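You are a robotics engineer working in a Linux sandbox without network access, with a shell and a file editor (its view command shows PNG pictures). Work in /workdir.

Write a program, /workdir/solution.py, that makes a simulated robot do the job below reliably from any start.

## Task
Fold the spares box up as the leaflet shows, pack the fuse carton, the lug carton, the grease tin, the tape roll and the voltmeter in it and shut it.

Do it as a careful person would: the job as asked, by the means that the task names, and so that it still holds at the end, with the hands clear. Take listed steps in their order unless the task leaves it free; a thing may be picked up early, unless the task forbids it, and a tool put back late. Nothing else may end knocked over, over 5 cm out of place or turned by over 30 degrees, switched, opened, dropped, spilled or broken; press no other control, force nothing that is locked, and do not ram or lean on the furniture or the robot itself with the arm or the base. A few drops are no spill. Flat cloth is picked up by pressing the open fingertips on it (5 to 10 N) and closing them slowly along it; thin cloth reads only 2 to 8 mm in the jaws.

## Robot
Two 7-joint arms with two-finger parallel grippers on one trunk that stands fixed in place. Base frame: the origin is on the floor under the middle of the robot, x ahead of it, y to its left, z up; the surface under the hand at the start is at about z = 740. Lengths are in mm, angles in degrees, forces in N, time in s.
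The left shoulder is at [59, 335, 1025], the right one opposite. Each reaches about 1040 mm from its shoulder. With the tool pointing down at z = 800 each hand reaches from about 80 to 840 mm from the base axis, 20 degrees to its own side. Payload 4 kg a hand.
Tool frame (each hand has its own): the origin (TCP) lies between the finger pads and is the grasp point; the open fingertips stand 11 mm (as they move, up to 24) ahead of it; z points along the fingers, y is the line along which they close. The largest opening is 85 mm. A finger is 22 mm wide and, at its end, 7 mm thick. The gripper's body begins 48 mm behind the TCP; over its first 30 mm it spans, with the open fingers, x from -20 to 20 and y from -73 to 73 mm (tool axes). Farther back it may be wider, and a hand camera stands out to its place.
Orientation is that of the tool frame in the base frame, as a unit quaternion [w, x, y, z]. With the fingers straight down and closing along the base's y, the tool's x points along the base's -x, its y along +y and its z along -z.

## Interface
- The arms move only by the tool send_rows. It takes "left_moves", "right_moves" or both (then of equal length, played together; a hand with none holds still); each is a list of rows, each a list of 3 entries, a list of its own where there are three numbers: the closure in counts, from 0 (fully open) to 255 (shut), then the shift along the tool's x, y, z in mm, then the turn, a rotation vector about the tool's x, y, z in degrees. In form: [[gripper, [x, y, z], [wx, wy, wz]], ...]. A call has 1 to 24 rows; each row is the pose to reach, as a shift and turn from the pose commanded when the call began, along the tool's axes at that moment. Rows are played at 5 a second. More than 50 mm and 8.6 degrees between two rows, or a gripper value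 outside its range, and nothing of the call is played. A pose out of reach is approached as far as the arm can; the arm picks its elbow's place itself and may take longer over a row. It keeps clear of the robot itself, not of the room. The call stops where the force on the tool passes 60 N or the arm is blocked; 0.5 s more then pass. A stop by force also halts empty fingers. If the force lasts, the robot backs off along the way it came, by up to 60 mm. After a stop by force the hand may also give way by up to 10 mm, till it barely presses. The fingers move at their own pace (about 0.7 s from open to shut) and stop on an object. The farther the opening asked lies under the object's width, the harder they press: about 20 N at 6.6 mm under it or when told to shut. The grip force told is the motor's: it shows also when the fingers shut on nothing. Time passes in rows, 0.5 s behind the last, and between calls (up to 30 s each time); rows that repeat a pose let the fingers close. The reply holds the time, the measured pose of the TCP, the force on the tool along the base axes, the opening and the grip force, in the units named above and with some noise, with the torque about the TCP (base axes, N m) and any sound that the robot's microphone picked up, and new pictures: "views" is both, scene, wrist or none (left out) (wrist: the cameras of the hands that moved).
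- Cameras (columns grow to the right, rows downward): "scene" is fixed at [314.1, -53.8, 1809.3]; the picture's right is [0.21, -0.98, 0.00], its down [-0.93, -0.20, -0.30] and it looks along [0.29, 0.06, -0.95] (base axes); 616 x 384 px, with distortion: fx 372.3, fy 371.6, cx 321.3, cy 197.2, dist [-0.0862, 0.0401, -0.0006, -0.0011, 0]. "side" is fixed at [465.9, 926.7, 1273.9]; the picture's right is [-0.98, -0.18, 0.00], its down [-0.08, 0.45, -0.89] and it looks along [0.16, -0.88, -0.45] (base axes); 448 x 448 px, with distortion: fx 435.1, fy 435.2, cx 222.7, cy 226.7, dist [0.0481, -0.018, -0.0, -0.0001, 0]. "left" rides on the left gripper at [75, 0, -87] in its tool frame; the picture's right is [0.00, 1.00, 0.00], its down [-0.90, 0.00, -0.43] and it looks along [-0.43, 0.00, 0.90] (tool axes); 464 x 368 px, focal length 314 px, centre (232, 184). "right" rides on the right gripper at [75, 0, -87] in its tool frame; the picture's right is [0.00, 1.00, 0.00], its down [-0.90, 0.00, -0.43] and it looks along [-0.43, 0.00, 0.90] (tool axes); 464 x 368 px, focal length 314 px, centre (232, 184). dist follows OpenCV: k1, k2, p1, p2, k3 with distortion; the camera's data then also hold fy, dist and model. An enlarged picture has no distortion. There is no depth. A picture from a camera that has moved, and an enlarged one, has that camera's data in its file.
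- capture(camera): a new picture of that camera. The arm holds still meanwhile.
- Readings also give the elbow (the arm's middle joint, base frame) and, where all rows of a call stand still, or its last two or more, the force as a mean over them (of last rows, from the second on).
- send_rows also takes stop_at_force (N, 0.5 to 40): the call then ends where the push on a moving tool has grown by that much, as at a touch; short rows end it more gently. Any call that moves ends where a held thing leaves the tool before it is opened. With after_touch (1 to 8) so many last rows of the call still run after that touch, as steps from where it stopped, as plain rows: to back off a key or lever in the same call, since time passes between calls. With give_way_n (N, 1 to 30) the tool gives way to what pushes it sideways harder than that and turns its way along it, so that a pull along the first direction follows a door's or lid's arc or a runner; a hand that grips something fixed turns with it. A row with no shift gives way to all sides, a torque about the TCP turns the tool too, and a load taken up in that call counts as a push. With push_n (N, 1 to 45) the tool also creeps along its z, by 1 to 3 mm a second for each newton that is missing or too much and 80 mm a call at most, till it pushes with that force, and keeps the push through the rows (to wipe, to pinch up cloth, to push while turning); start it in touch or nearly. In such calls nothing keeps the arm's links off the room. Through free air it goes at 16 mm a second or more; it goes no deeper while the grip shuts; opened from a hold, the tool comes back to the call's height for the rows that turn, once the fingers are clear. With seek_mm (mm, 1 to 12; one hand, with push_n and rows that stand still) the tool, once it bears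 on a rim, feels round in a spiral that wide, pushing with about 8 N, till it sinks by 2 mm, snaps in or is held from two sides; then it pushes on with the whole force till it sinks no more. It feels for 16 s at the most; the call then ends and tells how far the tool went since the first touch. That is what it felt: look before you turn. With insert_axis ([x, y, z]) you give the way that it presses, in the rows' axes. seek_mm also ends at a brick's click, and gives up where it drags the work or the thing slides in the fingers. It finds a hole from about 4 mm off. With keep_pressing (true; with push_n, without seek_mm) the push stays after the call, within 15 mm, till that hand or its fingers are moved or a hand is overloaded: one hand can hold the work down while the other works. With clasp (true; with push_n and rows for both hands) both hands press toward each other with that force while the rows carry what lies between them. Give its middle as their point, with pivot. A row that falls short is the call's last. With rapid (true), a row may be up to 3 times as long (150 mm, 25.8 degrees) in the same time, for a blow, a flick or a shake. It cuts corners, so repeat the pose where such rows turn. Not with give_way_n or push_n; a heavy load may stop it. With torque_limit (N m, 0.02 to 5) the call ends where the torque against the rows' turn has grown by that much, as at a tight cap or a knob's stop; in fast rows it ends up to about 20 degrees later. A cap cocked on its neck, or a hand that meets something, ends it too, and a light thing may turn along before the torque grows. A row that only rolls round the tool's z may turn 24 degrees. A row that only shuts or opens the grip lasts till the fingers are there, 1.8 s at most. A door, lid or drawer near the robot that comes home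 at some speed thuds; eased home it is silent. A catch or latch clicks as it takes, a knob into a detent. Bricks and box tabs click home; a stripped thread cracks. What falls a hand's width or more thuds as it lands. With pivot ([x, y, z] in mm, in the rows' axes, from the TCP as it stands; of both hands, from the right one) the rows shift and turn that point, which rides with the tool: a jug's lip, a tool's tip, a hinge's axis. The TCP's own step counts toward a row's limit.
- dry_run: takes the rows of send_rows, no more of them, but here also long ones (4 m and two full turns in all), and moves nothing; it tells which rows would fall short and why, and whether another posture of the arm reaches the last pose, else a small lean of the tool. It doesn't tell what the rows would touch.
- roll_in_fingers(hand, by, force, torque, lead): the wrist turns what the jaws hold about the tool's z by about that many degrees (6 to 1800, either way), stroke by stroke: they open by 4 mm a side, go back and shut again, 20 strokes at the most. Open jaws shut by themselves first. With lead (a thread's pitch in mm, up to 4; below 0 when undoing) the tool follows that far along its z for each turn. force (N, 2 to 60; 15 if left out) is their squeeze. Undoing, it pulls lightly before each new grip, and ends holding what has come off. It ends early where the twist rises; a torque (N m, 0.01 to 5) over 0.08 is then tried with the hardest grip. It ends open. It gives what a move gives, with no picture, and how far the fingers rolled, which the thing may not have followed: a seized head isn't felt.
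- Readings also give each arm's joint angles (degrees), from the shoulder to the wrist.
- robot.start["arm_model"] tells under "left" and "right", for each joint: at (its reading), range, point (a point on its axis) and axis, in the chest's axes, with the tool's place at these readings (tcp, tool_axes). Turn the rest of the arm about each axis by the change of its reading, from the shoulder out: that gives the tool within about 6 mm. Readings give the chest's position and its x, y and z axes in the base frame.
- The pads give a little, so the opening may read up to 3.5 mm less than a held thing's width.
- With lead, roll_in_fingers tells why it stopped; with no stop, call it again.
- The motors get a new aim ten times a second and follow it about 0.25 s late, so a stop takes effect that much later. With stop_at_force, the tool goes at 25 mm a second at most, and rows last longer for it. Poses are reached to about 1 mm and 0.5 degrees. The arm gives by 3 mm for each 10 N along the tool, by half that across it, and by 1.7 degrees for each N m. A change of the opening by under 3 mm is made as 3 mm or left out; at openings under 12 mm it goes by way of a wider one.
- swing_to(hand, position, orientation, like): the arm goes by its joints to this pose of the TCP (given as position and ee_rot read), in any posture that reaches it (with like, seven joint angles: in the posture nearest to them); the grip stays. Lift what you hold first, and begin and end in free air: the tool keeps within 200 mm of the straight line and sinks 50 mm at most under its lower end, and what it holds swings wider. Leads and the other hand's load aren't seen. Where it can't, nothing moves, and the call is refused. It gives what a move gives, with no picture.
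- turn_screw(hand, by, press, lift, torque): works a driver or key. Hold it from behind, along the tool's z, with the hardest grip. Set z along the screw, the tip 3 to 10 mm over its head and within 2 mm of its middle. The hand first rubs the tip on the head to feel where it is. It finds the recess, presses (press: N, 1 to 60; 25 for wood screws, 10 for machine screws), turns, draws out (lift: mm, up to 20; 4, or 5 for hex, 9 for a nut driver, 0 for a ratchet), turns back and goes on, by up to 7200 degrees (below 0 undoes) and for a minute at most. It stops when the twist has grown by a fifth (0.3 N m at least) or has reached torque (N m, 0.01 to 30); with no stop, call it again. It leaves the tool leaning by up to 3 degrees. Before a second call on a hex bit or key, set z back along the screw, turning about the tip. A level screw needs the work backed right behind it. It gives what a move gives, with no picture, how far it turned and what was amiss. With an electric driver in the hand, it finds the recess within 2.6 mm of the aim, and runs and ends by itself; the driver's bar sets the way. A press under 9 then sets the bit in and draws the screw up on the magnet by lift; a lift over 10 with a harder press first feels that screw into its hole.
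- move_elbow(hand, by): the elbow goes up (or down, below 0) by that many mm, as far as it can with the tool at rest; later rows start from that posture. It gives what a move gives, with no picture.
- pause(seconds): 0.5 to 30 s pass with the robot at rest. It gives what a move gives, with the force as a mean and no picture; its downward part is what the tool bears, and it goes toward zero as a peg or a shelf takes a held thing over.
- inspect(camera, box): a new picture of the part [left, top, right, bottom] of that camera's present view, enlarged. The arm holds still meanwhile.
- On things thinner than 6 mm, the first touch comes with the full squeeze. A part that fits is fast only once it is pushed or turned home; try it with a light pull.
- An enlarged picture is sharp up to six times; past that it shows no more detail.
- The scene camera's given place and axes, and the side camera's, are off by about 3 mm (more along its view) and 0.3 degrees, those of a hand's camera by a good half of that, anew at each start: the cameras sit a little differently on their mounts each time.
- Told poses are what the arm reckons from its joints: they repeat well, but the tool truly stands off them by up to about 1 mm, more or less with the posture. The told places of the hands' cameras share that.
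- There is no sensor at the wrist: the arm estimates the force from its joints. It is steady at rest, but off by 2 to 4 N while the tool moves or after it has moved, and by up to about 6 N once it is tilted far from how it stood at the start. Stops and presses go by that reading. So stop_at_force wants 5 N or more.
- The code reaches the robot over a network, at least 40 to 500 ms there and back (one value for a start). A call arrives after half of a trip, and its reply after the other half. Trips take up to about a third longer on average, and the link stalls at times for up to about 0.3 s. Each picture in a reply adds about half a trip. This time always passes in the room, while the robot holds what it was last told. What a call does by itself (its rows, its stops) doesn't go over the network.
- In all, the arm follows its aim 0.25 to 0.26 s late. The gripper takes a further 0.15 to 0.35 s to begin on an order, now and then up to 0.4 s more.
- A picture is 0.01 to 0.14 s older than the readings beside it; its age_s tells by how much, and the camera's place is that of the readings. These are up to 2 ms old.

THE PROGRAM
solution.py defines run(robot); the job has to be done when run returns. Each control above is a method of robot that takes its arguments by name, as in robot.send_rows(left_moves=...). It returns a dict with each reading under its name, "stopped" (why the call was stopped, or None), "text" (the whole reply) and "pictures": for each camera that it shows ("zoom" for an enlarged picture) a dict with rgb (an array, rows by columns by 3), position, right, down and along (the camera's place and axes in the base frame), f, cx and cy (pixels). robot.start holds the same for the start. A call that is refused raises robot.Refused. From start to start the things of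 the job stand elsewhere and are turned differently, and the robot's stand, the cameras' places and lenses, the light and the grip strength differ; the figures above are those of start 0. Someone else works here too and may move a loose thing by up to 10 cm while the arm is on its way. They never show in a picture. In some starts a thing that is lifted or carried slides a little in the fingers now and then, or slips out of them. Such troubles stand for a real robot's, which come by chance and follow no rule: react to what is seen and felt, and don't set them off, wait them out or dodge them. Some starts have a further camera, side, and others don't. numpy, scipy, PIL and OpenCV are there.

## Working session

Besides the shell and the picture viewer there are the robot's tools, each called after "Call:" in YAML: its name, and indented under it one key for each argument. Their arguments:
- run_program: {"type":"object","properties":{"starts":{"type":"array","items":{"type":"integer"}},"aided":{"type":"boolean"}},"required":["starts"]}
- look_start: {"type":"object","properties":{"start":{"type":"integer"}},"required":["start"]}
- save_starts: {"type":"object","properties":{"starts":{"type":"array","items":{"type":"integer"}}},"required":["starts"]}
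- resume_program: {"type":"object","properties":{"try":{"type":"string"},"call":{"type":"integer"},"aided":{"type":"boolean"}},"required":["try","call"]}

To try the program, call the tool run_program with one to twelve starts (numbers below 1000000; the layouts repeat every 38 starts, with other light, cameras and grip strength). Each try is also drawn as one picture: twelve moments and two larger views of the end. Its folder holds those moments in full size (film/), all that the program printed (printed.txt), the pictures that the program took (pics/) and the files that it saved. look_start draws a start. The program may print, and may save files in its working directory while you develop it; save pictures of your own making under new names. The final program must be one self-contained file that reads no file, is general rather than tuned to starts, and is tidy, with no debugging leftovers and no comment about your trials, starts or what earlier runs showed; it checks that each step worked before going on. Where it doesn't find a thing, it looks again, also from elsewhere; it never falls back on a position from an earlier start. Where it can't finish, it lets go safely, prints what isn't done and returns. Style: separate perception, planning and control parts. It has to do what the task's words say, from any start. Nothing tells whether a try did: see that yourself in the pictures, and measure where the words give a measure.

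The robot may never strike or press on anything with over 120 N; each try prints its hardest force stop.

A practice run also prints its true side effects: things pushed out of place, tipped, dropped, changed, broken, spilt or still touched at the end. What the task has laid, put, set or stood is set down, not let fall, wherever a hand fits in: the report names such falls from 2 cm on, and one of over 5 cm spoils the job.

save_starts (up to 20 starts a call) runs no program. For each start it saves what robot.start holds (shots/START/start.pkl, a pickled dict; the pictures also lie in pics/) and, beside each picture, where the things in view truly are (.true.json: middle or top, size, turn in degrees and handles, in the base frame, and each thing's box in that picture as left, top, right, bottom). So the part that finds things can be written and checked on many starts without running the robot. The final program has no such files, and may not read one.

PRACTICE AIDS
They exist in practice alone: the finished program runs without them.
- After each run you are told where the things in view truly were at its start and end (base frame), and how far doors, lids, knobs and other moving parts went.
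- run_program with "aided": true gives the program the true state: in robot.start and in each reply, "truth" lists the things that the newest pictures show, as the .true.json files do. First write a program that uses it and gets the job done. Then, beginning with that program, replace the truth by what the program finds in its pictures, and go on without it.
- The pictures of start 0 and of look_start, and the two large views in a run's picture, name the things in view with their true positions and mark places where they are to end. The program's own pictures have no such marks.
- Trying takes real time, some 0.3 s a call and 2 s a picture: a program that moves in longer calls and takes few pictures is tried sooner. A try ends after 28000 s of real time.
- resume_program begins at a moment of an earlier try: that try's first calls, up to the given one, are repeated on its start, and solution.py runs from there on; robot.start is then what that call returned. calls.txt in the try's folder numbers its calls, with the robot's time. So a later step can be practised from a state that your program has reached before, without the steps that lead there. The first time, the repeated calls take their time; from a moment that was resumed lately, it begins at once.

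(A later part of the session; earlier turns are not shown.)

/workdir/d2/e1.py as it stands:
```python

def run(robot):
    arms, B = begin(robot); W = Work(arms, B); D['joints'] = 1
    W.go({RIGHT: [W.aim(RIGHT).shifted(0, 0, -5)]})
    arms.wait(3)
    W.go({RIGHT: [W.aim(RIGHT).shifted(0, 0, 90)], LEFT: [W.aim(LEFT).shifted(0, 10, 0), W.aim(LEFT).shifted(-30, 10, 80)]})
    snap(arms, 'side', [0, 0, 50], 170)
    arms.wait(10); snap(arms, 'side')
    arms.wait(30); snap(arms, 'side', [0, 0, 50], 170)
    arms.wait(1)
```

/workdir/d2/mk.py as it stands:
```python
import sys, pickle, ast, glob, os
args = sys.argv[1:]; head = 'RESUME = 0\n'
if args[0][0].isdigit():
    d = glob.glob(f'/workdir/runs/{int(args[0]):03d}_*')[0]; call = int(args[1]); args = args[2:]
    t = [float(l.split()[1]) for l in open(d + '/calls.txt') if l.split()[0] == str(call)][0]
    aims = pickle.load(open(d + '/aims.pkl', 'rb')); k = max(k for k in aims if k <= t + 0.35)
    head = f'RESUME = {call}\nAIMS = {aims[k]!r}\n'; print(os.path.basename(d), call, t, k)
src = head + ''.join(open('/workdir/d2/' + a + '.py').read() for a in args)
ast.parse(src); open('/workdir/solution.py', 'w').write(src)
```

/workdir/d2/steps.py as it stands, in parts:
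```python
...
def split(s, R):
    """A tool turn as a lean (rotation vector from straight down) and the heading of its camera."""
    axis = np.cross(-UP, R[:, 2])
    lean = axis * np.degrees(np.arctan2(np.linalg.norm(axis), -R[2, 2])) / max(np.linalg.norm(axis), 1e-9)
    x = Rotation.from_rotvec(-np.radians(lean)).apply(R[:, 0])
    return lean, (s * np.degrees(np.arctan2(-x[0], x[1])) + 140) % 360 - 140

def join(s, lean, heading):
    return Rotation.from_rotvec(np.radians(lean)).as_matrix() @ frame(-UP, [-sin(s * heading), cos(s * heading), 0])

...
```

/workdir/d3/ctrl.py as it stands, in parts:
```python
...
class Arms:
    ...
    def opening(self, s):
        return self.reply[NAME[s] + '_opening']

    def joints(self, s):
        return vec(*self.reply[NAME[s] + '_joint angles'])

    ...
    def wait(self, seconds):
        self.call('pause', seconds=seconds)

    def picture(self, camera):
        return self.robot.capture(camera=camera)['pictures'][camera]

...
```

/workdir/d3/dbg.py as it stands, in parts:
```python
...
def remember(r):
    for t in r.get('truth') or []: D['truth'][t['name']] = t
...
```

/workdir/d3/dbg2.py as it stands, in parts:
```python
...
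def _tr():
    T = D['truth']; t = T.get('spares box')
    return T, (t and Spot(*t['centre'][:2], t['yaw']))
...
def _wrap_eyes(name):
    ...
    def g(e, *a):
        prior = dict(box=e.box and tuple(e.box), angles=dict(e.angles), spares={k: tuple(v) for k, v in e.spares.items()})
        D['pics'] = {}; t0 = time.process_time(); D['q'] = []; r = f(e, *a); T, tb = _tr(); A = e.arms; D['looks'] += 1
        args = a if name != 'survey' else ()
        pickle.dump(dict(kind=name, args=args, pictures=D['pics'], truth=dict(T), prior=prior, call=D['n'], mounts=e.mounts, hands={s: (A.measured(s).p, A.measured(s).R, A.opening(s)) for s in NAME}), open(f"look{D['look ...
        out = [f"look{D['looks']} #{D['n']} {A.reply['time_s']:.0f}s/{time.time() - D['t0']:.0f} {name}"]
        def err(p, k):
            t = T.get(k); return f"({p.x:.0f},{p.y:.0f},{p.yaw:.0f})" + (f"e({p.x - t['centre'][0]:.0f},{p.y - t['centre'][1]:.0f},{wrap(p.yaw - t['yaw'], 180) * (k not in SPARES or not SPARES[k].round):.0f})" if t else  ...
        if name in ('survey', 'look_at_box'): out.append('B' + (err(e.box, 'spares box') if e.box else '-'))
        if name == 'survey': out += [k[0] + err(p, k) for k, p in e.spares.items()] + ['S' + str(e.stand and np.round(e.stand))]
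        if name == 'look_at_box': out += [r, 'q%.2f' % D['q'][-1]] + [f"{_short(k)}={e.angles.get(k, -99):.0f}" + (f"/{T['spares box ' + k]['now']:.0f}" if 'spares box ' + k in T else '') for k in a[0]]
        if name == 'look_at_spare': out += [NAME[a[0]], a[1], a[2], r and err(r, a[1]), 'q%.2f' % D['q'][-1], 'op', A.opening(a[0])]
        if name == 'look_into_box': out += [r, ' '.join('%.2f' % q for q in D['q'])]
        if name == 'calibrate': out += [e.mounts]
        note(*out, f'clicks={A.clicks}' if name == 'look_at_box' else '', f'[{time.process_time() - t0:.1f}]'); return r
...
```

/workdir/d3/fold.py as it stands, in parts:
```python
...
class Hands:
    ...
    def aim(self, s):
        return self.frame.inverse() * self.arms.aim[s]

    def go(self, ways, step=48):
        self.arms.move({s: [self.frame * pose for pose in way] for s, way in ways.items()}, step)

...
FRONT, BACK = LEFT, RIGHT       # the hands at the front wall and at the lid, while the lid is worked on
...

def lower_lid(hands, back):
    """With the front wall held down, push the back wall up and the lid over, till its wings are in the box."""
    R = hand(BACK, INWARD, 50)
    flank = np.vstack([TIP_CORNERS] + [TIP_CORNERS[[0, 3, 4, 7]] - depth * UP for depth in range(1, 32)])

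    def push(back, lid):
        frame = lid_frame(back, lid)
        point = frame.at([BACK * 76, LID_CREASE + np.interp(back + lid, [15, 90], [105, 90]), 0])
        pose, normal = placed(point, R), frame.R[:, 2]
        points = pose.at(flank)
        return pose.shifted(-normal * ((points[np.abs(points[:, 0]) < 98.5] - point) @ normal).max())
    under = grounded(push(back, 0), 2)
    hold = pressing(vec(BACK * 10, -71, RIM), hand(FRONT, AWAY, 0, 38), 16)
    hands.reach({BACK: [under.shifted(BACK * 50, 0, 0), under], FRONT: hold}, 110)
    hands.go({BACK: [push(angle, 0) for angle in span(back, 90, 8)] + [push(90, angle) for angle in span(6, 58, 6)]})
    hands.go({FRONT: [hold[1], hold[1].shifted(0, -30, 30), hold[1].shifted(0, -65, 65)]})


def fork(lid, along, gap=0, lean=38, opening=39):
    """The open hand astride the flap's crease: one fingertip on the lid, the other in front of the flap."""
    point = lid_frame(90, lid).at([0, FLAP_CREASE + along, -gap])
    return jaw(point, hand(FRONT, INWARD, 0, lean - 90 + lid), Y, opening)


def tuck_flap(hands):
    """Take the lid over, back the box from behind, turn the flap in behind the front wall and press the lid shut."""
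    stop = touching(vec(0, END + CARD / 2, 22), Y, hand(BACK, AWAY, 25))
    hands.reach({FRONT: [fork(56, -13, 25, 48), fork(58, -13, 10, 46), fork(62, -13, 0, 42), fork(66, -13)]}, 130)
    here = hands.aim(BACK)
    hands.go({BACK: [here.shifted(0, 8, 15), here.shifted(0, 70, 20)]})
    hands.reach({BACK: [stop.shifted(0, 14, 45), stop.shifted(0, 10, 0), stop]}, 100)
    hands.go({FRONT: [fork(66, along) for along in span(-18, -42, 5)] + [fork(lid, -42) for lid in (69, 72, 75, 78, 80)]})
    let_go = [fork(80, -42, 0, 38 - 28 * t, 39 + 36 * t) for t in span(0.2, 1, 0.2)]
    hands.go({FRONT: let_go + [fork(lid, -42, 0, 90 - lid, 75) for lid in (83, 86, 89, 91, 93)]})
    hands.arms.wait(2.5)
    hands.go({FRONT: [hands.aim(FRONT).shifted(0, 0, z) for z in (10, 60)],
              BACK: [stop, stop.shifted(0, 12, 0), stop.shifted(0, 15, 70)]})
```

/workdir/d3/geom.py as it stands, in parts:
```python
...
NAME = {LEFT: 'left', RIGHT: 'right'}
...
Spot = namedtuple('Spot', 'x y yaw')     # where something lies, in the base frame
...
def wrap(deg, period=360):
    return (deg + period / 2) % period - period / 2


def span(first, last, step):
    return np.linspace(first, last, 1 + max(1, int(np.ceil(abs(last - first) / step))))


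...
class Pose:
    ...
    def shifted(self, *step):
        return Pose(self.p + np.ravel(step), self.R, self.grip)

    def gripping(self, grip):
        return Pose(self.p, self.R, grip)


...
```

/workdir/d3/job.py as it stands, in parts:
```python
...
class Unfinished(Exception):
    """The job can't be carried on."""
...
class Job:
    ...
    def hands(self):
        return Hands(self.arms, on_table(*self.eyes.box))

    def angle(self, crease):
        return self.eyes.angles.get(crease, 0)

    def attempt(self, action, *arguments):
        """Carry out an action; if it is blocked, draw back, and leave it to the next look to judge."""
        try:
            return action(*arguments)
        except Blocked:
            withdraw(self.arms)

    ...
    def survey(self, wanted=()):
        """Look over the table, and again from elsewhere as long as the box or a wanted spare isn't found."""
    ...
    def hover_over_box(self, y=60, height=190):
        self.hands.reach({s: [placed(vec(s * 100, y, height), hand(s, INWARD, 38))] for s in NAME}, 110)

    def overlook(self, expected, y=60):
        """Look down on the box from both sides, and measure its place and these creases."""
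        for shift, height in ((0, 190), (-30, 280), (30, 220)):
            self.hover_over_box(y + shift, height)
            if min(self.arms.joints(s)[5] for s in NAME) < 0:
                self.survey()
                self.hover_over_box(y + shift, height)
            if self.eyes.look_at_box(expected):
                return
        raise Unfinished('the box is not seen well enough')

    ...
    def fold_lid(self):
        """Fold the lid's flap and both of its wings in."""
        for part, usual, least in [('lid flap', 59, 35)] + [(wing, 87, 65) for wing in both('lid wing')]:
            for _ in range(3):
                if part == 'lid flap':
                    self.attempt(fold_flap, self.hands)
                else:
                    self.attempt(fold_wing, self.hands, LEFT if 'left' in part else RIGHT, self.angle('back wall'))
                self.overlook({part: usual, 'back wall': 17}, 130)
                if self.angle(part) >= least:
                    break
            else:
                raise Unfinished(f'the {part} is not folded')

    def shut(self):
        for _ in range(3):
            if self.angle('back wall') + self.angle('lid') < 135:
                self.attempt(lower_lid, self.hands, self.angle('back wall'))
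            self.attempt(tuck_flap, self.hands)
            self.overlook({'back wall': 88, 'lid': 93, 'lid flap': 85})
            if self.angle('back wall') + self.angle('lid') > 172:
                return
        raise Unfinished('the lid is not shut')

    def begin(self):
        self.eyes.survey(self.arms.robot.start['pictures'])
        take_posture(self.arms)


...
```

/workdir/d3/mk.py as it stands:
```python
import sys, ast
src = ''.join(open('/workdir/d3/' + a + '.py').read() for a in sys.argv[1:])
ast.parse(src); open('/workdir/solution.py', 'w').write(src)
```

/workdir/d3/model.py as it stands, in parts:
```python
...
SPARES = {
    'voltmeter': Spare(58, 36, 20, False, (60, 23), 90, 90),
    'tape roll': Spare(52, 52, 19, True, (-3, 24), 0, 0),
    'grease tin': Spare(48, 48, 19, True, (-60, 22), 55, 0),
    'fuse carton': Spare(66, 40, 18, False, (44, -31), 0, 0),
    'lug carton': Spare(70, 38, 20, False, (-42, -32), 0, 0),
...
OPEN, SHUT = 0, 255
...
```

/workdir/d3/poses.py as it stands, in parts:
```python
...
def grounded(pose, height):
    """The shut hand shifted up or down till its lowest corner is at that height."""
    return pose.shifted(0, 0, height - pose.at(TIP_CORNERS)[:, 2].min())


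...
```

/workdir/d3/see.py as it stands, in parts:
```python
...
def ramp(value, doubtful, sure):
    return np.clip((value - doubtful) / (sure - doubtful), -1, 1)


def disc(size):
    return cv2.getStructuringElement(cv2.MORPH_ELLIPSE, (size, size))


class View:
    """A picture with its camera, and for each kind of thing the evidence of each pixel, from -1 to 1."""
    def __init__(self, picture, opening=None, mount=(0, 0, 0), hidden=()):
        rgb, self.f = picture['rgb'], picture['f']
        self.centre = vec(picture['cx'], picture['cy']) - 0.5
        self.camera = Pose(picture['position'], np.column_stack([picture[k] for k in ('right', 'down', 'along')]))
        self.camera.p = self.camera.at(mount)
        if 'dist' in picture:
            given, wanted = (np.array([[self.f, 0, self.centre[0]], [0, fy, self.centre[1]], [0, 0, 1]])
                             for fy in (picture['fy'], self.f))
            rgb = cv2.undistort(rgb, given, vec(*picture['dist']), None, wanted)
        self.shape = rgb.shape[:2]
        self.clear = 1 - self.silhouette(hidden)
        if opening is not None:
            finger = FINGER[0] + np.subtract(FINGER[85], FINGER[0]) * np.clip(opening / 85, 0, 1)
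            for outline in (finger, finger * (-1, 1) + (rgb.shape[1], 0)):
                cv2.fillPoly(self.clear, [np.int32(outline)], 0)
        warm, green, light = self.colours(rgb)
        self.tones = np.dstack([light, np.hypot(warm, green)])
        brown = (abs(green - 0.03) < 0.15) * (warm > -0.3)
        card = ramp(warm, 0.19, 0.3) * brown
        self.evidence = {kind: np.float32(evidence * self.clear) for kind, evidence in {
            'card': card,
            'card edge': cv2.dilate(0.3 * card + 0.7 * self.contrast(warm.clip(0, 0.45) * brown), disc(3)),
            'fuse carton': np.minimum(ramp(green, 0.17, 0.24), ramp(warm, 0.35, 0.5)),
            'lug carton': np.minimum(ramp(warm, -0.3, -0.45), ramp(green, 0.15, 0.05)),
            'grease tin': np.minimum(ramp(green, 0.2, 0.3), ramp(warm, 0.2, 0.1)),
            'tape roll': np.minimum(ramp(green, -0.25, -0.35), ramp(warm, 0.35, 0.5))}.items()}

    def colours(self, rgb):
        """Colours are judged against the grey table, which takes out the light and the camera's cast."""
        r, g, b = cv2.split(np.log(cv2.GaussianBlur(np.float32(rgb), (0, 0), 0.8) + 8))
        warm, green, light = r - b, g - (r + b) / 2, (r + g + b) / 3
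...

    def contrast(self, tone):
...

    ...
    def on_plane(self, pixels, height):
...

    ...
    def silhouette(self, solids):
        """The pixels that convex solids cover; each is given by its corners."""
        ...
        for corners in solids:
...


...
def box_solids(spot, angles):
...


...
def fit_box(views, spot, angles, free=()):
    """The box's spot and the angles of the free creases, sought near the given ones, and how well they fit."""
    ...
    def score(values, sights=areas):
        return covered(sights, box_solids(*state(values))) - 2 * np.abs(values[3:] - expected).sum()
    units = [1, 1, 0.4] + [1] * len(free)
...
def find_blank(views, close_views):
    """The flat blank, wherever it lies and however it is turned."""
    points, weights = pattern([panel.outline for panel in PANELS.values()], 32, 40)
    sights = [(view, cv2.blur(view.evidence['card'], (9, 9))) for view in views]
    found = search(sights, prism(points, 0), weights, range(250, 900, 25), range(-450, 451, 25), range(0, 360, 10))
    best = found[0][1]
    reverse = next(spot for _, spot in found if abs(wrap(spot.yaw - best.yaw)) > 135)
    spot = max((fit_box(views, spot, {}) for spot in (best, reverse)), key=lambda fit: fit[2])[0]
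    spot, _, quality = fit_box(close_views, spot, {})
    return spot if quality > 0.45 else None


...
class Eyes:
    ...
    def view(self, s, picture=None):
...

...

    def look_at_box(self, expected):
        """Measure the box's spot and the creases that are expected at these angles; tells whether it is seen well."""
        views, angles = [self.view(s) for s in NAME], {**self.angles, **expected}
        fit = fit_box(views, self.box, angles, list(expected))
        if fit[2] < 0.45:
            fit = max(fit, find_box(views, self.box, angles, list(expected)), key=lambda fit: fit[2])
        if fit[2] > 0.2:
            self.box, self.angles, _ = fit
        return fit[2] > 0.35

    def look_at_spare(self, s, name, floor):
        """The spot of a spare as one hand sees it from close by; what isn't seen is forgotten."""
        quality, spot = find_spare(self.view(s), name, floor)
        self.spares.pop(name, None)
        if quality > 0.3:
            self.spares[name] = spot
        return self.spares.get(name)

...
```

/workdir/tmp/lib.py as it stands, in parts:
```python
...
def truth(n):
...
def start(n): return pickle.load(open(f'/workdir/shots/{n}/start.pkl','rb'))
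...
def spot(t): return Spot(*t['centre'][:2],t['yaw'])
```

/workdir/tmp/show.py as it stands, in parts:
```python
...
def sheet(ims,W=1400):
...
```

View /workdir/tmp/a.png

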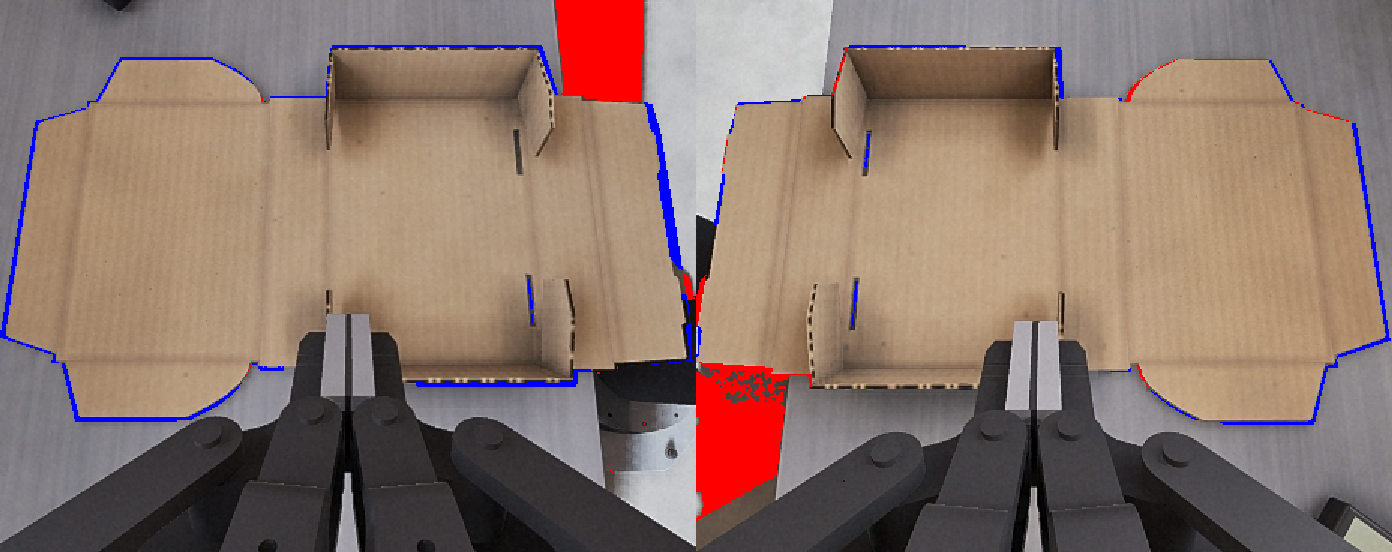

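```bash
cd /workdir; cat > tmp/e11.py <<'E'
exec(open('/workdir/tmp/lib.py').read())
H={k:np.zeros((2,300,400)) for k in 'cf'}
def add(p,op,sol):
    v=View(p,op); w,g,l=v.colours(p['rgb']); m=v.silhouette(sol); inn=(cv2.erode(m,disc(9))*v.clear)>0; out=((1-cv2.dilate(m,disc(15)))*v.clear>0)&(v.evidence['card']>0)
    P=v.on_plane(np.argwhere(np.ones_like(m))[:,::-1],0)[:,0].reshape(m.shape); out&=P<420
    if inn.sum()<3000: return
    w0,g0,l0=[np.median(t[inn]) for t in (w,g,l)]
    for k,mask in (('c',inn),('f',out)):
        H[k][0]+=np.histogram2d(l[mask],w[mask],(300,400),((-2,1),(0,1)))[0]
        H[k][1]+=np.histogram2d(l[mask]-l0,w[mask]-w0,(300,400),((-2,1),(-0.5,0.5)))[0]
    return (w0,g0,l0), out.sum()>500 and [np.median(t[out]) for t in (w,g,l)]
for f in sorted(glob.glob('/workdir/runs/03*/look*.pkl')):
    d=pickle.load(open(f,'rb'))
    if d['kind'] not in('box','look_at_box') or '032_start24/look5' in f: continue
    T=d['truth']; ts=spot(T['spares box']); ta={k[11:]:t['now'] for k,t in T.items() if 'now' in t}
    for s,c in NAME.items(): r=add(d['pictures'][c],0,box_solids(ts,ta))
for n in range(38):
    T=truth(n); st=start(n)
    for s,c in NAME.items(): add(st['pictures'][c],85,box_solids(spot(T['spares box']),{}))
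ims=[]
for i in (0,1):
    im=np.uint8(np.dstack([0*H['c'][i],np.log1p(H['c'][i])*25,np.log1p(H['f'][i])*25]).clip(0,255))[::-1].copy()
    im[::50]=90; im[:,::40]=90; ims.append(cv2.resize(im,None,fx=1.7,fy=1.7))
cv2.imwrite('/workdir/tmp/a.png',sheet(ims))
E
python tmp/e11.py
```

```text
(no output)
```

View /workdir/tmp/a.png

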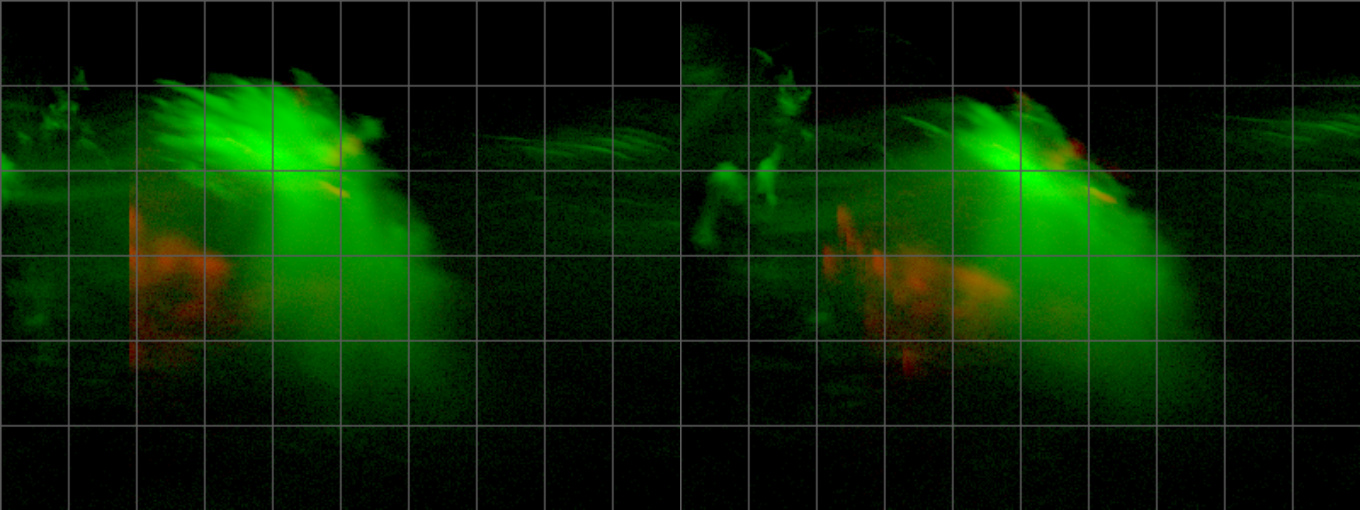

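```bash
cd /workdir; python - <<'E'
s=open('d3/see.py').read()
s=s.replace('''        brown = (abs(green - 0.03) < 0.15) * (warm > -0.3)
        card = ramp(warm, 0.19, 0.3) * brown
''','''        brown = (abs(green - 0.03) < 0.15) * (warm > -0.3)
        tint = warm + 0.16 * np.clip(light / 0.35, -1, 0)       # card in shade is warmer than a brown floor
        card = ramp(tint, 0.19, 0.29) * brown
''').replace("self.contrast(warm.clip(0, 0.45) * brown)","self.contrast(tint.clip(0, 0.4) * brown)").replace("- 2 * np.abs(values[3:] - expected).sum()","- 5 * np.abs(values[3:] - expected).sum()")
open('d3/see.py','w').write(s)
E
cat > tmp/e12.py <<'E'
exec(open('/workdir/tmp/lib.py').read())
short=lambda k:''.join(w[0] for w in k.split())
R={};A={};Q=[]
for f in sorted(g for a in sys.argv[1:] for g in glob.glob(f'/workdir/runs/{a}*/look*.pkl')):
    d=pickle.load(open(f,'rb'))
    if d['kind']!='look_at_box' or '032_start24/look5' in f or '032_start24/look49' in f: continue
    T=d['truth']; ts=spot(T['spares box']); ta={k[11:]:t['now'] for k,t in T.items() if 'now' in t}
    V=[View(d['pictures'][c],d['hands'][s][2],d['mounts'][s]) for s,c in NAME.items()]
    ex=d['args'][0]; p,a,q=fit_box(V,Spot(*d['prior']['box']),{**d['prior']['angles'],**ex},list(ex))
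    e=[p.x-ts.x,p.y-ts.y,wrap(p.yaw-ts.yaw)]; R.setdefault(f[14:-11],[]).append(e); Q.append(q)
    for k in ex: A.setdefault(short(k),[]).append(a[k]-ta[k])
    if q<0.5 or max(map(abs,e))>3 or any(abs(a[k]-ta[k])>10 for k in ex): print(f[14:-4],f'q{q:.2f}',np.round(e,1),' '.join(f'{short(k)}={ta[k]:.0f}/{a[k]:.0f}' for k in ex))
E=np.vstack(list(R.values())); print(len(E),'rms',np.sqrt((E**2).mean(0)),'mean',E.mean(0),'q',np.percentile(np.array(Q)*100,[0,10,50])); print({k:np.mean(v,0).round(1).tolist() for k,v in R.items()})
print({k:(round(min(v)),round(max(v))) for k,v in A.items()})
E
python tmp/e12.py 032; python tmp/e1.py $(seq 0 37) | cut -d'|' -f1 | head -38 | paste - - 
```

```text
69 rms [0.9 0.7 0.3] mean [-0.2 -0.1  0.1] q [53.  59.6 66. ]
{'032_start1': [0.0, 0.8, 0.2], '032_start2': [0.6, -0.4, 0.1], '032_start24': [-1.5, 0.2, -0.1], '032_start3': [0.7, 0.0, -0.0], '032_start33': [-0.3, -0.5, 0.3], '032_start7': [-0.6, -0.3, 0.2]}
{'ls': (-6, 4), 'rs': (-5, 4), 'lfe': (-2, 5), 'lbe': (-1, 2), 'rfe': (-3, 2), 'rbe': (-1, 3), 'fw': (0, 4), 'wt': (-7, -1), 'iw': (1, 7), 'lf': (-2, 2), 'bw': (-2, 4), 'llw': (-3, 4), 'rlw': (0, 4), 'l': (-2, 0)}
0 B[-0.8  1.  -0.4] q0.79 S[784. 104.  88.] 	1 B[ 1.  -1.   0.3] q0.70 S[832. 124.  83.] 
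2 B[ 0.2 -0.2  0.9] q0.62 S[820. 196.  94.] 	3 B[ 4.  -1.   0.1] q0.76 S[692. 132. 106.] dS[-5. -3. -1.] 
4 B[-1.  -1.2 -0.7] q0.66 S[672. 236.  86.] 	5 B[ 3.8 -0.5  0.3] q0.80 S[732. 180.  86.] 
6 B[ 1.8 -0.2  0. ] q0.76 S[668. 168.  75.] 	7 B[-2.  -1.  -0.2] q0.73 S[604.  76.  77.] dS[-9. -1. -2.] 
8 B[-1.5 -2.2  0.2] q0.67 S[748. 104.  90.] 	9 B[ 1.2 -1.   0.1] q0.78 S[724. 200.  88.] 
10 B[-1.  -0.5  0.6] q0.76 S[860. 100.  92.] 	11 B[-0.2 -0.5 -0.2] q0.67 S[776. 100. 100.] 
12 B[-1.  -1.  -0.1] q0.73 S[728. 124.  94.] dS[-3.  1. -1.] 	13 B[-1.2 -1.2 -0.6] q0.77 S[656. 184.  81.] dS[-15.   4.  -4.] 
14 B[ 1.  -0.2  0.2] q0.75 S[820.  88.  90.] 	15 B[ 0.8 -0.2  0.2] q0.73 S[816. 176.  99.] 
16 B[ 1.2 -1.5  0.3] q0.56 S[676. 160.  97.] dS[ 2. -5.  0.] 	17 B[ 3.2 -1.8  0.3] q0.79 S[724.  84.  90.] 
18 B[ 0.5 -0.8 -0.6] q0.63 S[748. 220.  86.] 	19 B[ 2.2 -1.8  0.2] q0.72 S[608. 140.  73.] dS[3. 1. 0.] 
20 B[ 0.5 -0.5  0.2] q0.67 S[600. 188.  76.] dS[-9. -0. -1.] 	21 B[-0.2 -0.2 -0.3] q0.73 S[596. 280.  79.] dS[-2.  2. -1.] 
22 B[-0.2  0.2  0.3] q0.69 S[632.  68.  79.] 	23 B[ 0.8 -0.5 -0.2] q0.66 S[752. 164.  88.] 
24 B[-0.5 -0.5 -0.6] q0.69 S[644. 148.  95.] dS[3. 2. 0.] 	25 B[ 2.   1.  -0.2] q0.56 S[808. 224.  94.] 
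26 B[0.8 0.5 0.3] q0.50 S[756. 288.  87.] 	27 B[1.8 0.8 0.2] q0.62 S[740. 200.  88.] 
28 B[-2.5 -1.   0.3] q0.79 S[676. 104.  97.] dS[-3. -7. -1.] 	29 B[ 0.  -0.8  0.3] q0.73 S[772. 104.  85.] 
30 B[-1.   0.2  0.4] q0.61 S[752. 104.  95.] 	31 B[-0.8 -1.   0.7] q0.57 S[704. 152.  93.] 
32 B[-0.2 -0.2 -0.2] q0.72 S[744. 164.  90.] dS[ 2. -3. -1.] 	33 B[ 0.8  1.8 -0.6] q0.53 S[672.  32.  95.] 
34 B[0.  0.5 0.3] q0.80 S[708. 224.  85.] 	35 B[-0.8 -0.8  0.4] q0.75 S[736. 128.  85.] 
36 B[-4.2 -1.2  0.5] q0.67 S[692. 208.  90.] dS[-3.  1. -1.] 	37 B[-1.  -0.2 -0.2] q0.69 S[832. 160. 106.] 
```

```bash
cd /workdir; sed -i "s/'q%.2f' % D\['q'\]\[-1\]/'q%d' % (100 * D['q'][-1])/g; s/'%.2f' % q for q in D/'%d' % (100 * q) for q in D/" d3/dbg2.py; grep -v "^#" runs/032_start24/log.txt | grep -v "^> plan_grasp\|^> parking\|^> fold_\|^> tilt" | cut -c1-200 | head -75; grep -h "look_into" runs/032*/log.txt
```

```text
look1 #0 0s/2 survey B(554,8,210) v(492,-308,174) t(317,-112,169) g(404,419,90) f(402,183,99) l(498,363,130) S[640. 148.  95.]  [1.5]
look2 #6 8s/19 survey B(554,8,211)e(-1,0,-0) v(493,-315,355)e(-1,1,-0) t(320,-108,180)e(2,2,0) g(402,418,135)e(-2,0,0) f(398,184,99)e(-4,0,0) l(495,362,130)e(-3,0,0) S[640. 148.  95.]  [0.9]
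> plan_route Spot(x=554.2, y=8.0, yaw=210.6) Spot(x=640.0, y=148.0, yaw=95.0)
  = [Spot(x=554.2, y=8.0, yaw=210.6), Spot(x=477.6, y=-132.0, yaw=210.6), Spot(x=495, y=-80, yaw=-90.0)]
  = Spot(x=409.5, y=-390.0, yaw=354.7)
  = (1, 624.7, 624.7)
look3 #8 15s/27 look_at_spare right voltmeter 0 (495,-317,354)e(1,-1,-1) q0.7 op 50.4  [0.0]
look4 #11 18s/32 look_at_spare right voltmeter 0 (495,-317,354)e(1,-1,-1) q0.7 op 50.4  [0.0]
look5 #17 27s/48 look_at_spare right voltmeter 69 (410,-390,354)e(-0,-1,-1) q0.6 op 36.0  [0.0]
look6 #22 34s/59 look_at_spare right voltmeter 0 (410,-389,355)e(0,-1,-0) q0.7 op 42.8  [0.0]
look7 #27 41s/72 survey B(555,8,210)e(-0,0,-0) t(319,-108,180)e(1,2,0) g(402,418,135)e(-2,0,0) f(399,184,99)e(-3,0,0) l(496,362,130)e(-2,-0,0) v(409,-386,355)e(-1,2,-0) S[640. 148.  95.]  [1.0]
  = Spot(x=319.4, y=-320.0, yaw=179.7)
  = (1, 359.7, 359.7)
look8 #29 46s/76 look_at_spare right tape roll 0 (318,-110,90)e(0,-0,-0) q0.8 op 66.1  [0.0]
look9 #32 49s/80 look_at_spare right tape roll 0 (318,-109,112)e(0,1,-0) q0.7 op 66.1  [0.0]
look10 #38 58s/93 look_at_spare right tape roll 69 (320,-321,99)e(0,-0,-0) q0.8 op 52.0  [0.0]
look11 #43 64s/102 look_at_spare right tape roll 0 (320,-320,90)e(-0,1,-0) q0.7 op 58.9  [0.0]
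look12 #47 67s/110 survey B(555,8,210)e(-0,0,-0) g(401,418,135)e(-3,-0,0) f(399,184,98)e(-3,0,-1) l(496,362,131)e(-2,-0,1) v(409,-387,355)e(-1,1,-0) t(320,-322,125)e(-0,-1,-0) S[640. 148.  95.]  [0.9]
> slide_blank Spot(x=554.7, y=8.2, yaw=210.4) Spot(x=477.6, y=-132.0, yaw=210.6)
look13 #53 81s/140 survey B(484,-128,211)e(-0,0,-0) g(402,418,135)e(-2,0,0) f(398,184,99)e(-4,0,0) l(496,362,130)e(-2,0,-0) v(409,-387,355)e(-1,1,-0) t(320,-322,125)e(-0,-1,-0) S[640. 148.  95.]  [0.8
> slide_blank Spot(x=483.5, y=-127.7, yaw=210.7) Spot(x=482.3, y=-99.9, yaw=240.4)
look14 #59 95s/164 survey B(484,-100,240)e(-0,0,-0) g(402,418,135)e(-2,0,0) f(398,184,99)e(-4,0,0) l(496,362,130)e(-2,0,0) v(408,-387,355)e(-2,1,0) t(320,-322,125)e(-0,-1,-0) S[640. 148.  95.]  [0.9]
> slide_blank Spot(x=483.7, y=-100.0, yaw=239.7) Spot(x=495.0, y=-79.9, yaw=270.0)
look15 #65 107s/184 survey B(495,-80,270)e(0,0,0) g(402,418,0)e(-2,0,-0) f(399,184,100)e(-3,0,1) l(496,362,130)e(-2,0,0) v(409,-387,355)e(-1,1,0) t(320,-322,125)e(-0,-1,-0) S[640. 148.  95.]  [0.9]
look16 #68 112s/189 calibrate {-1: array([-1.5,  0. ,  0. ]), 1: array([-0.4,  0.8,  0. ])}  [0.0]
look17 #71 114s/193 look_at_box B(494,-80,270)e(-1,0,0) True q0.6 ls=-2/-0 rs=-2/-0 clicks=0 [0.2]
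look18 #77 132s/229 look_at_box B(494,-80,270)e(-2,0,0) True q0.6 ls=12/15 rs=-0/1 clicks=0 [0.2]
look19 #83 147s/256 look_at_box B(495,-80,270)e(-1,-0,0) True q0.6 ls=17/17 rs=14/16 clicks=0 [0.2]
look20 #94 181s/313 look_at_box B(495,-79,270)e(-1,-0,0) True q0.6 ls=85/84 rs=86/84 lfe=-12/-12 lbe=-11/-12 rfe=-14/-13 rbe=-12/-13 clicks=0 [0.4]
look21 #105 213s/369 look_at_box B(495,-79,270)e(-1,-0,0) True q0.6 ls=79/78 lfe=91/87 lbe=86/89 clicks=0 [0.2]
look22 #116 243s/410 look_at_box B(496,-79,270)e(-1,1,0) True q0.6 rs=79/79 rfe=88/86 rbe=88/88 clicks=0 [0.3]
> roll_front_wall
> squeeze_front_wall
  = 9.2
> press_tabs
look23 #132 290s/495 look_at_box B(494,-82,270)e(-2,-0,-0) True q0.7 fw=91/89 wt=82/83 iw=97/96 ls=89/89 rs=90/89 clicks=2 [0.6]
look24 #145 322s/552 look_at_box B(492,-80,269)e(-2,0,-1) True q0.8 lf=60/59 bw=19/19 clicks=2 [0.3]
look25 #153 340s/583 look_at_box B(490,-90,269)e(-2,0,-1) True q0.8 llw=92/90 bw=15/16 clicks=2 [0.4]
look26 #161 359s/614 look_at_box B(491,-86,272)e(-1,0,-0) True q0.8 rlw=88/87 bw=14/16 clicks=2 [0.3]
  = (1, 625.0, 631.8)
look27 #163 364s/618 look_at_spare right voltmeter 0 (410,-389,355)e(-0,-1,-0) q0.7 op 49.7  [0.0]
look28 #166 367s/622 look_at_spare right voltmeter 0 (410,-389,355)e(-0,-1,-0) q0.7 op 49.7  [0.0]
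look29 #172 376s/633 look_at_spare right voltmeter 69 (515,-146,2)e(-1,-1,-0) q0.7 op 36.0  [0.0]
look30 #177 384s/644 look_at_spare right voltmeter 3.0 (516,-146,2)e(0,-1,-0) q0.7 op 42.8  [0.0]
  = (1, 274.8, 271.8)
look31 #179 387s/648 look_at_spare right tape roll 0 (320,-321,5)e(-0,-0,0) q0.8 op 66.1  [0.0]
look32 #182 390s/651 look_at_spare right tape roll 0 (320,-321,33)e(0,0,0) q0.7 op 66.1  [0.0]
look33 #188 400s/663 look_at_spare right tape roll 69 (514,-83,10)e(-1,-1,0) q0.8 op 51.1  [0.0]
look34 #193 407s/675 look_at_spare right tape roll 3.0 (515,-83,141)e(1,-1,-0) q0.6 op 59.2  [0.0]
  = (-1, 150.0, 506.8)
look35 #195 411s/681 look_at_spare left grease tin 0 (404,418,60)e(-0,-0,-0) q0.8 op 61.9  [0.0]
look36 #198 414s/686 look_at_spare left grease tin 0 (403,418,60)e(-1,-0,-0) q0.7 op 61.9  [0.0]
look37 #204 425s/704 look_at_spare left grease tin 69 (512,-25,65)e(0,0,-0) q0.8 op 47.5  [0.0]
look38 #209 433s/716 look_at_spare left grease tin 3.0 (511,-26,147)e(-1,0,0) q0.8 op 54.7  [0.0]
  = (-1, 279.9, 271.8)
look39 #211 438s/721 look_at_spare left fuse carton 0 (401,184,100)e(-1,0,1) q0.7 op 79.9  [0.0]
look40 #214 442s/725 look_at_spare left fuse carton 0 (401,185,100)e(-1,1,1) q0.6 op 79.9  [0.0]
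look41 #220 450s/737 look_at_spare left fuse carton 69 (460,-132,91)e(-1,0,0) q0.8 op 66.1  [0.0]
look42 #225 458s/749 look_at_spare left fuse carton 3.0 (461,-132,92)e(-1,0,-0) q0.8 op 73.3  [0.0]
  = (-1, 310.4, 271.8)
look43 #227 462s/755 look_at_spare left lug carton 0 (498,363,130)e(0,1,0) q0.7 op 84.1  [0.0]
look44 #230 466s/760 look_at_spare left lug carton 0 (498,362,130)e(-0,0,0) q0.6 op 84.1  [0.0]
look45 #236 475s/774 look_at_spare left lug carton 69 (456,-46,91)e(-2,1,-1) q0.7 op 70.0  [0.0]
look46 #241 482s/783 look_at_spare left lug carton 3.0 (458,-46,91)e(-1,0,-1) q0.7 op 77.2  [0.0]
look47 #244 486s/790 look_at_box B(490,-87,272)e(-2,0,-0) True q0.8 clicks=2 [0.1]
look48 #246 486s/792 look_into_box ['voltmeter', 'tape roll', 'grease tin', 'fuse carton', 'lug carton'] 0.7 0.7 0.7 0.7 0.7 0.8 0.8 0.9 0.8 0.7  [0.1]
> lower_lid 14.5
> tuck_flap
look49 #260 523s/878 look_at_box B(452,-8,269)e(-10,-4,-2) True q0.4 bw=5/47 l=84/32 lf=73/89 clicks=2 [1.2]
> lower_lid 5.0
> tuck_flap
look50 #273 560s/997 look_at_box B(323,-83,242)e(89,99,-78) False q0.3 bw=54/5 l=59/18 lf=35/88 clicks=2 [1.0]
look51 #276 565s/1013 look_at_box B(299,-67,239)e(66,115,-82) False q0.2 bw=24/5 l=114/18 lf=18/88 clicks=2 [1.0]
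look52 #279 568s/1024 look_at_box B(299,-67,239)e(66,115,-82) False q0.1 bw=24/5 l=114/18 lf=18/88 clicks=2 [1.1]
> withdraw
look51 #254 434s/720 look_into_box ['voltmeter', 'tape roll', 'grease tin', 'fuse carton', 'lug carton'] 0.8 0.7 0.7 0.7 0.7 0.8 0.8 0.9 0.8 0.7  [0.1]
look48 #246 486s/792 look_into_box ['voltmeter', 'tape roll', 'grease tin', 'fuse carton', 'lug carton'] 0.7 0.7 0.7 0.7 0.7 0.8 0.8 0.9 0.8 0.7  [0.1]
look50 #248 511s/793 look_into_box ['voltmeter', 'tape roll', 'grease tin', 'fuse carton', 'lug carton'] 0.7 0.7 0.7 0.8 0.7 0.8 0.8 0.9 0.7 0.7  [0.1]
look44 #232 496s/810 look_into_box ['voltmeter', 'tape roll', 'grease tin', 'fuse carton', 'lug carton'] 0.7 0.6 0.7 0.7 0.7 0.8 0.8 0.8 0.7 0.7  [0.1]
look45 #228 464s/705 look_into_box ['voltmeter', 'tape roll', 'grease tin', 'fuse carton', 'lug carton'] 0.8 0.6 0.7 0.7 0.7 0.8 0.8 0.8 0.8 0.7  [0.1]
```

```bash
cd /workdir; python - <<'E'
s=open('d3/fold.py').read()
a=s.index("    let_go = [fork(80"); 
s=s[:a]+'''    turn_out = [(33, 39), (28, 39), (24, 39), (20, 43), (15, 50), (10, 62), (10, 75)]       # clear of the rim, then open
    hands.go({FRONT: [fork(80, -42, 0, *step) for step in turn_out] + [fork(lid, -42, 0, 90 - lid, 75) for lid in (83, 86, 89, 91, 93)]})
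    hands.arms.wait(2.5)
    hands.go({FRONT: [hands.aim(FRONT).shifted(0, y, z) for y, z in ((0, 10), (0, 50), (-30, 120), (-30, 190))],
              BACK: [stop, stop.shifted(0, 12, 0), stop.shifted(BACK * 150, 15, 10), stop.shifted(BACK * 160, 0, 200)]})
'''
s=s.replace('''def lower_lid(hands, back):
    """With the front wall held down, push the back wall up and the lid over, till its wings are in the box."""''','''def lower_lid(hands, back, lid):
    """With the front wall held down, push the back wall up and the lid over, till its wings are in the box."""''')
s=s.replace("under = grounded(push(back, 0), 2)","under = grounded(push(back, lid), 2)")
s=s.replace("[push(angle, 0) for angle in span(back, 90, 8)] + [push(90, angle) for angle in span(6, 58, 6)]","[push(angle, lid) for angle in span(back, 90, 8)] + [push(90, angle) for angle in span(lid + 6, 58, 6)]")
open('d3/fold.py','w').write(s)

s=open('d3/see.py').read()
a=s.index("    def look_at_box"); b=s.index("    def look_at_spare")
s=s[:a]+'''    def look_at_box(self, *guesses):
        """Measure the box's spot and the creases that the guesses name; tells whether it is seen well."""
        views = [self.view(s) for s in NAME]
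        for seek in (fit_box, find_box):
            fits = [seek(views, self.box, {**self.angles, **guess}, list(guess)) for guess in guesses]
            spot, angles, quality = max(fits, key=lambda fit: fit[2])
            if quality > 0.42:
                self.box, self.angles = spot, angles
                return True
        return False

'''+s[b:]
s=s.replace("return spot if quality > 0.45 else None","return spot if quality > 0.35 else None")
open('d3/see.py','w').write(s)

s=open('d3/job.py').read()
s=s.replace('''    def overlook(self, expected, y=60):
        """Look down on the box from both sides, and measure its place and these creases."""
        for shift, height in ((0, 190), (-30, 280), (30, 220)):
            self.hover_over_box(y + shift, height)
            if min(self.arms.joints(s)[5] for s in NAME) < 0:
                self.survey()
                self.hover_over_box(y + shift, height)
            if self.eyes.look_at_box(expected):
                return
''','''    def overlook(self, *guesses, y=60, height=190):
        """Look down on the box from both sides, and measure its place and the creases that the guesses name."""
        for ahead, higher in ((0, 0), (-30, 70), (30, 30)):
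            self.hover_over_box(y + ahead, height + higher)
            if min(self.arms.joints(s)[5] for s in NAME) < 0:
                self.survey()
                self.hover_over_box(y + ahead, height + higher)
            if self.eyes.look_at_box(*guesses):
                return
''').replace("'back wall': 17}, 130)","'back wall': 17}, y=130)")
a=s.index("    def shut(self)"); b=s.index("    def begin")
s=s[:a]+'''    def shut(self):
        states = [dict(zip(('back wall', 'lid', 'lid flap'), angles))
                  for angles in ((88, 93, 85), (82, 63, 65), (45, 30, 70), (10, 15, 70))]
        for _ in range(3):
            if self.angle('back wall') + self.angle('lid') < 135:
                self.attempt(lower_lid, self.hands, self.angle('back wall'), self.angle('lid'))
            self.attempt(tuck_flap, self.hands)
            self.overlook(*states, height=225)
            if self.angle('back wall') + self.angle('lid') > 172:
                return
        raise Unfinished('the lid is not shut')

'''+s[b:]
open('d3/job.py','w').write(s)
E
cat > d3/res.py <<'E'

def resumed(robot, dx=0, dy=0, dyaw=0):
    job = Job(robot); remember(robot.start)
    for c in ('left', 'right', 'scene'): job.arms.picture(c)
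    T, tb = _tr(); e = job.eyes
    e.box = Spot(tb.x + dx, tb.y + dy, tb.yaw + dyaw); e.angles = {k[11:]: t['now'] for k, t in T.items() if 'now' in t}
    e.spares = {k: Spot(*T[k]['centre'][:2], T[k]['yaw']) for k in SPARES if k in T}
    job.arms.aim = {s: p.gripping(SHUT if job.arms.opening(s) < 2 else p.grip) for s, p in job.arms.aim.items()}
    return job
E
cat > d3/r1.py <<'E'

def run(robot):
    job = resumed(robot, dx=-2)
    job.eyes.angles.update({'back wall': 90, 'lid': 57})
    job.shut()
E
python d3/mk.py geom model see poses plan ctrl fold job dbg dbg2 res r1; grep -n "^249\|^ *249" runs/032_start24/calls.txt | cut -c1-150; sed -n '247,252p' runs/032_start24/calls.txt | cut -c1-120
```

```text
249:249 499.1 s send_rows
247 492.5 s send_rows
248 497.5 s send_rows
249 499.1 s send_rows
250 502.8 s send_rows
251 504.4 s send_rows
252 507.7 s send_rows
```

Call:
resume_program:
  try: "032_start24"
  call: 249
  aided: true

```text
start 24: the program ran to its end; ended at 526 s after 13 calls; force stops 0; side effects: none; picture: runs/033_start24/film.png
truly, at the start (base frame, mm): spares box middle [555.0, 8.0, 741.0], turned -149.0 degrees; fuse carton middle [402.0, 184.0, 749.0], turned 99.0 degrees; spares box inside top [556.0, 7.0, 743.0], turned -149.0 degrees; lug carton middle [498.0, 362.0, 750.0], turned -50.0 degrees; grease tin middle [404.0, 418.0, 749.0], turned 85.0 degrees; tape roll middle [318.0, -110.0, 749.0], turned 179.0 degrees; voltmeter middle [494.0, -316.0, 750.0], turned -5.0 degrees; spares box right back ear middle [498.0, -138.0, 741.0], turned to 0.0 degrees (shut 90.0, open 0.0); spares box back wall middle [605.0, -75.0, 741.0], turned to -0.0 degrees (shut 90.0, open 0.0); spares box right side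 middle [449.0, -55.0, 741.0], turned to 0.0 degrees (shut 90.0, open 0.0); spares box right lid wing middle [554.0, -214.0, 741.0], turned to 0.0 degrees (shut 90.0, open 0.0); spares box lid middle [651.0, -154.0, 741.0], turned to 0.0 degrees (shut 90.0, open 0.0); leaflet middle [719.0, 364.0, 873.0], turned -85.0 degrees; spares box right front ear middle [398.0, 31.0, 741.0], turned to -0.0 degrees (shut 90.0, open 0.0); spares box front wall middle [506.0, 92.0, 741.0], turned to -0.0 degrees (shut 90.0, open 0.0); spares box left back ear middle [711.0, -12.0, 741.0], turned to 0.0 degrees (shut 90.0, open 0.0)
truly, at the end (base frame, mm): spares box middle [486.0, -87.0, 741.0], turned -88.0 degrees; fuse carton middle [456.0, -132.0, 752.0], turned 92.0 degrees; spares box inside top [488.0, -87.0, 743.0], turned -88.0 degrees; lug carton middle [453.0, -46.0, 753.0], turned -88.0 degrees; grease tin middle [507.0, -26.0, 752.0], turned 82.0 degrees; tape roll middle [509.0, -83.0, 752.0], turned 170.0 degrees; voltmeter middle [510.0, -146.0, 753.0], turned 2.0 degrees; spares box right back ear middle [559.0, -161.0, 764.0], turned to 89.5 degrees (shut 90.0, open 0.0); spares box left back ear middle [555.0, -9.0, 764.0], turned to 89.5 degrees (shut 90.0, open 0.0); spares box left lid wing middle [487.0, 10.0, 767.0], turned to 90.3 degrees (shut 90.0, open 0.0); spares box right lid wing middle [492.0, -185.0, 767.0], turned to 87.6 degrees (shut 90.0, open 0.0); spares box left side middle [483.0, 15.0, 764.0], turned to 89.3 degrees (shut 90.0, open 0.0); spares box right side middle [489.0, -189.0, 764.0], turned to 89.3 degrees (shut 90.0, open 0.0); spares box lid middle [492.0, -87.0, 784.0], turned to 92.8 degrees (shut 90.0, open 0.0); spares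 box back wall middle [561.0, -85.0, 764.0], turned to 89.0 degrees (shut 90.0, open 0.0); spares box left front ear middle [413.0, -16.0, 764.0], turned to 89.6 degrees (shut 90.0, open 0.0)
truly, parts that move: spares box right back ear turns from 90 (shut) to 0 (open) degrees: 0 at the start, -31.3 to 152.3 on the way, 89.5 at the end; spares box back wall turns from 90 (shut) to 0 (open) degrees: -0 at the start, -0.2 to 90.5 on the way, 89 at the end; spares box right side turns from 90 (shut) to 0 (open) degrees: 0 at the start, -0.1 to 147.6 on the way, 89.3 at the end; spares box right lid wing turns from 90 (shut) to 0 (open) degrees: 0 at the start, 0 to 151.2 on the way, 87.6 at the end; spares box lid turns from 90 (shut) to 0 (open) degrees: 0 at the start, -0.5 to 92.8 on the way, 92.8 at the end; spares box right front ear turns from 90 (shut) to 0 (open) degrees: -0 at the start, -31.4 to 149.2 on the way, 89.6 at the end; spares box front wall turns from 90 (shut) to 0 (open) degrees: -0 at the start, -0 to 90.8 on the way, 89.4 at the end; spares box left back ear turns from 90 (shut) to 0 (open) degrees: 0 at the start, -27.9 to 152.9 on the way, 89.5 at the end
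```

```bash
cd /workdir; cut -c1-230 runs/033_start24/log.txt | sed 's/ j[-0-9,]*//g'; ls runs/033_start24/pics | tail -4; python tmp/show.py 33:24:1
```

```text
> tuck_flap
#4 504s send_ L(-0,-59,93) F(0,2,2) op39 R(76,2,104) F(-2,-1,0) lf=60 rlw=87 wt=83 l=65 iw=96 fw=89 rs=89 rfe=90 lfe=90 B492,-87,741/-88/0 
#5 506s send_ L(-0,-59,93) F(0,1,1) op39 R(75,72,124) F(-3,-3,0) lf=60 wt=83 l=65 iw=96 fw=89 rlw=87 rbe=90 rfe=90 lfe=90 B492,-87,741/-88/0 
#6 509s send_ L(0,-58,93) F(1,2,0) op39 R(-1,86,20) F(-2,1,0) lf=60 bw=90 wt=83 rbe=90 l=64 lbe=90 iw=96 fw=89 rfe=90 B491,-87,741/-88/0 
#7 512s send_ L(1,-39,57) F(-1,-3,7) op40 R(-1,87,19) F(-2,3,-1) bw=90 lf=112 wt=83 iw=96 fw=89 l=79 rbe=90 lbe=90 rfe=90 B491,-87,741/-88/0 
#8 515s send_ L(0,-55,36) F(-1,0,4) op76 R(-1,90,19) F(-2,-1,-1) wt=83 bw=89 lf=88 iw=96 fw=89 l=92 rbe=90 rfe=90 lfe=90 B486,-87,741/-88/0 
#9 518s pause L(0,-55,35) F(0,0,3) op76 R(-1,90,19) F(-2,-1,-1) wt=83 bw=89 iw=96 lf=87 fw=89 l=93 rbe=90 rfe=90 lfe=90 B486,-87,741/-88/0 
#10 522s send_ L(0,-85,225) F(-0,-0,1) op75 R(158,92,219) F(-1,-2,-1) wt=83 l=93 iw=96 fw=89 lf=87 rbe=90 rfe=90 lfe=90 rlw=88 B486,-87,741/-88/0 
#11 525s send_ L(-100,64,225) F(-1,1,-0) R(99,65,225) F(-2,-2,1) rbe=90 lbe=90 llw=90 rlw=88 ls=89 rs=89 l=93 bw=89 lfe=90 B486,-87,741/-88/0 
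look1 #13 525s/794 look_at_box B(486,-86,-89)e(0,2,-1) True q48 bw=110/89 l=93/93 lf=65/87 clicks=0 [1.5]
303_left.json
303_left.png
304_right.json
304_right.png
```

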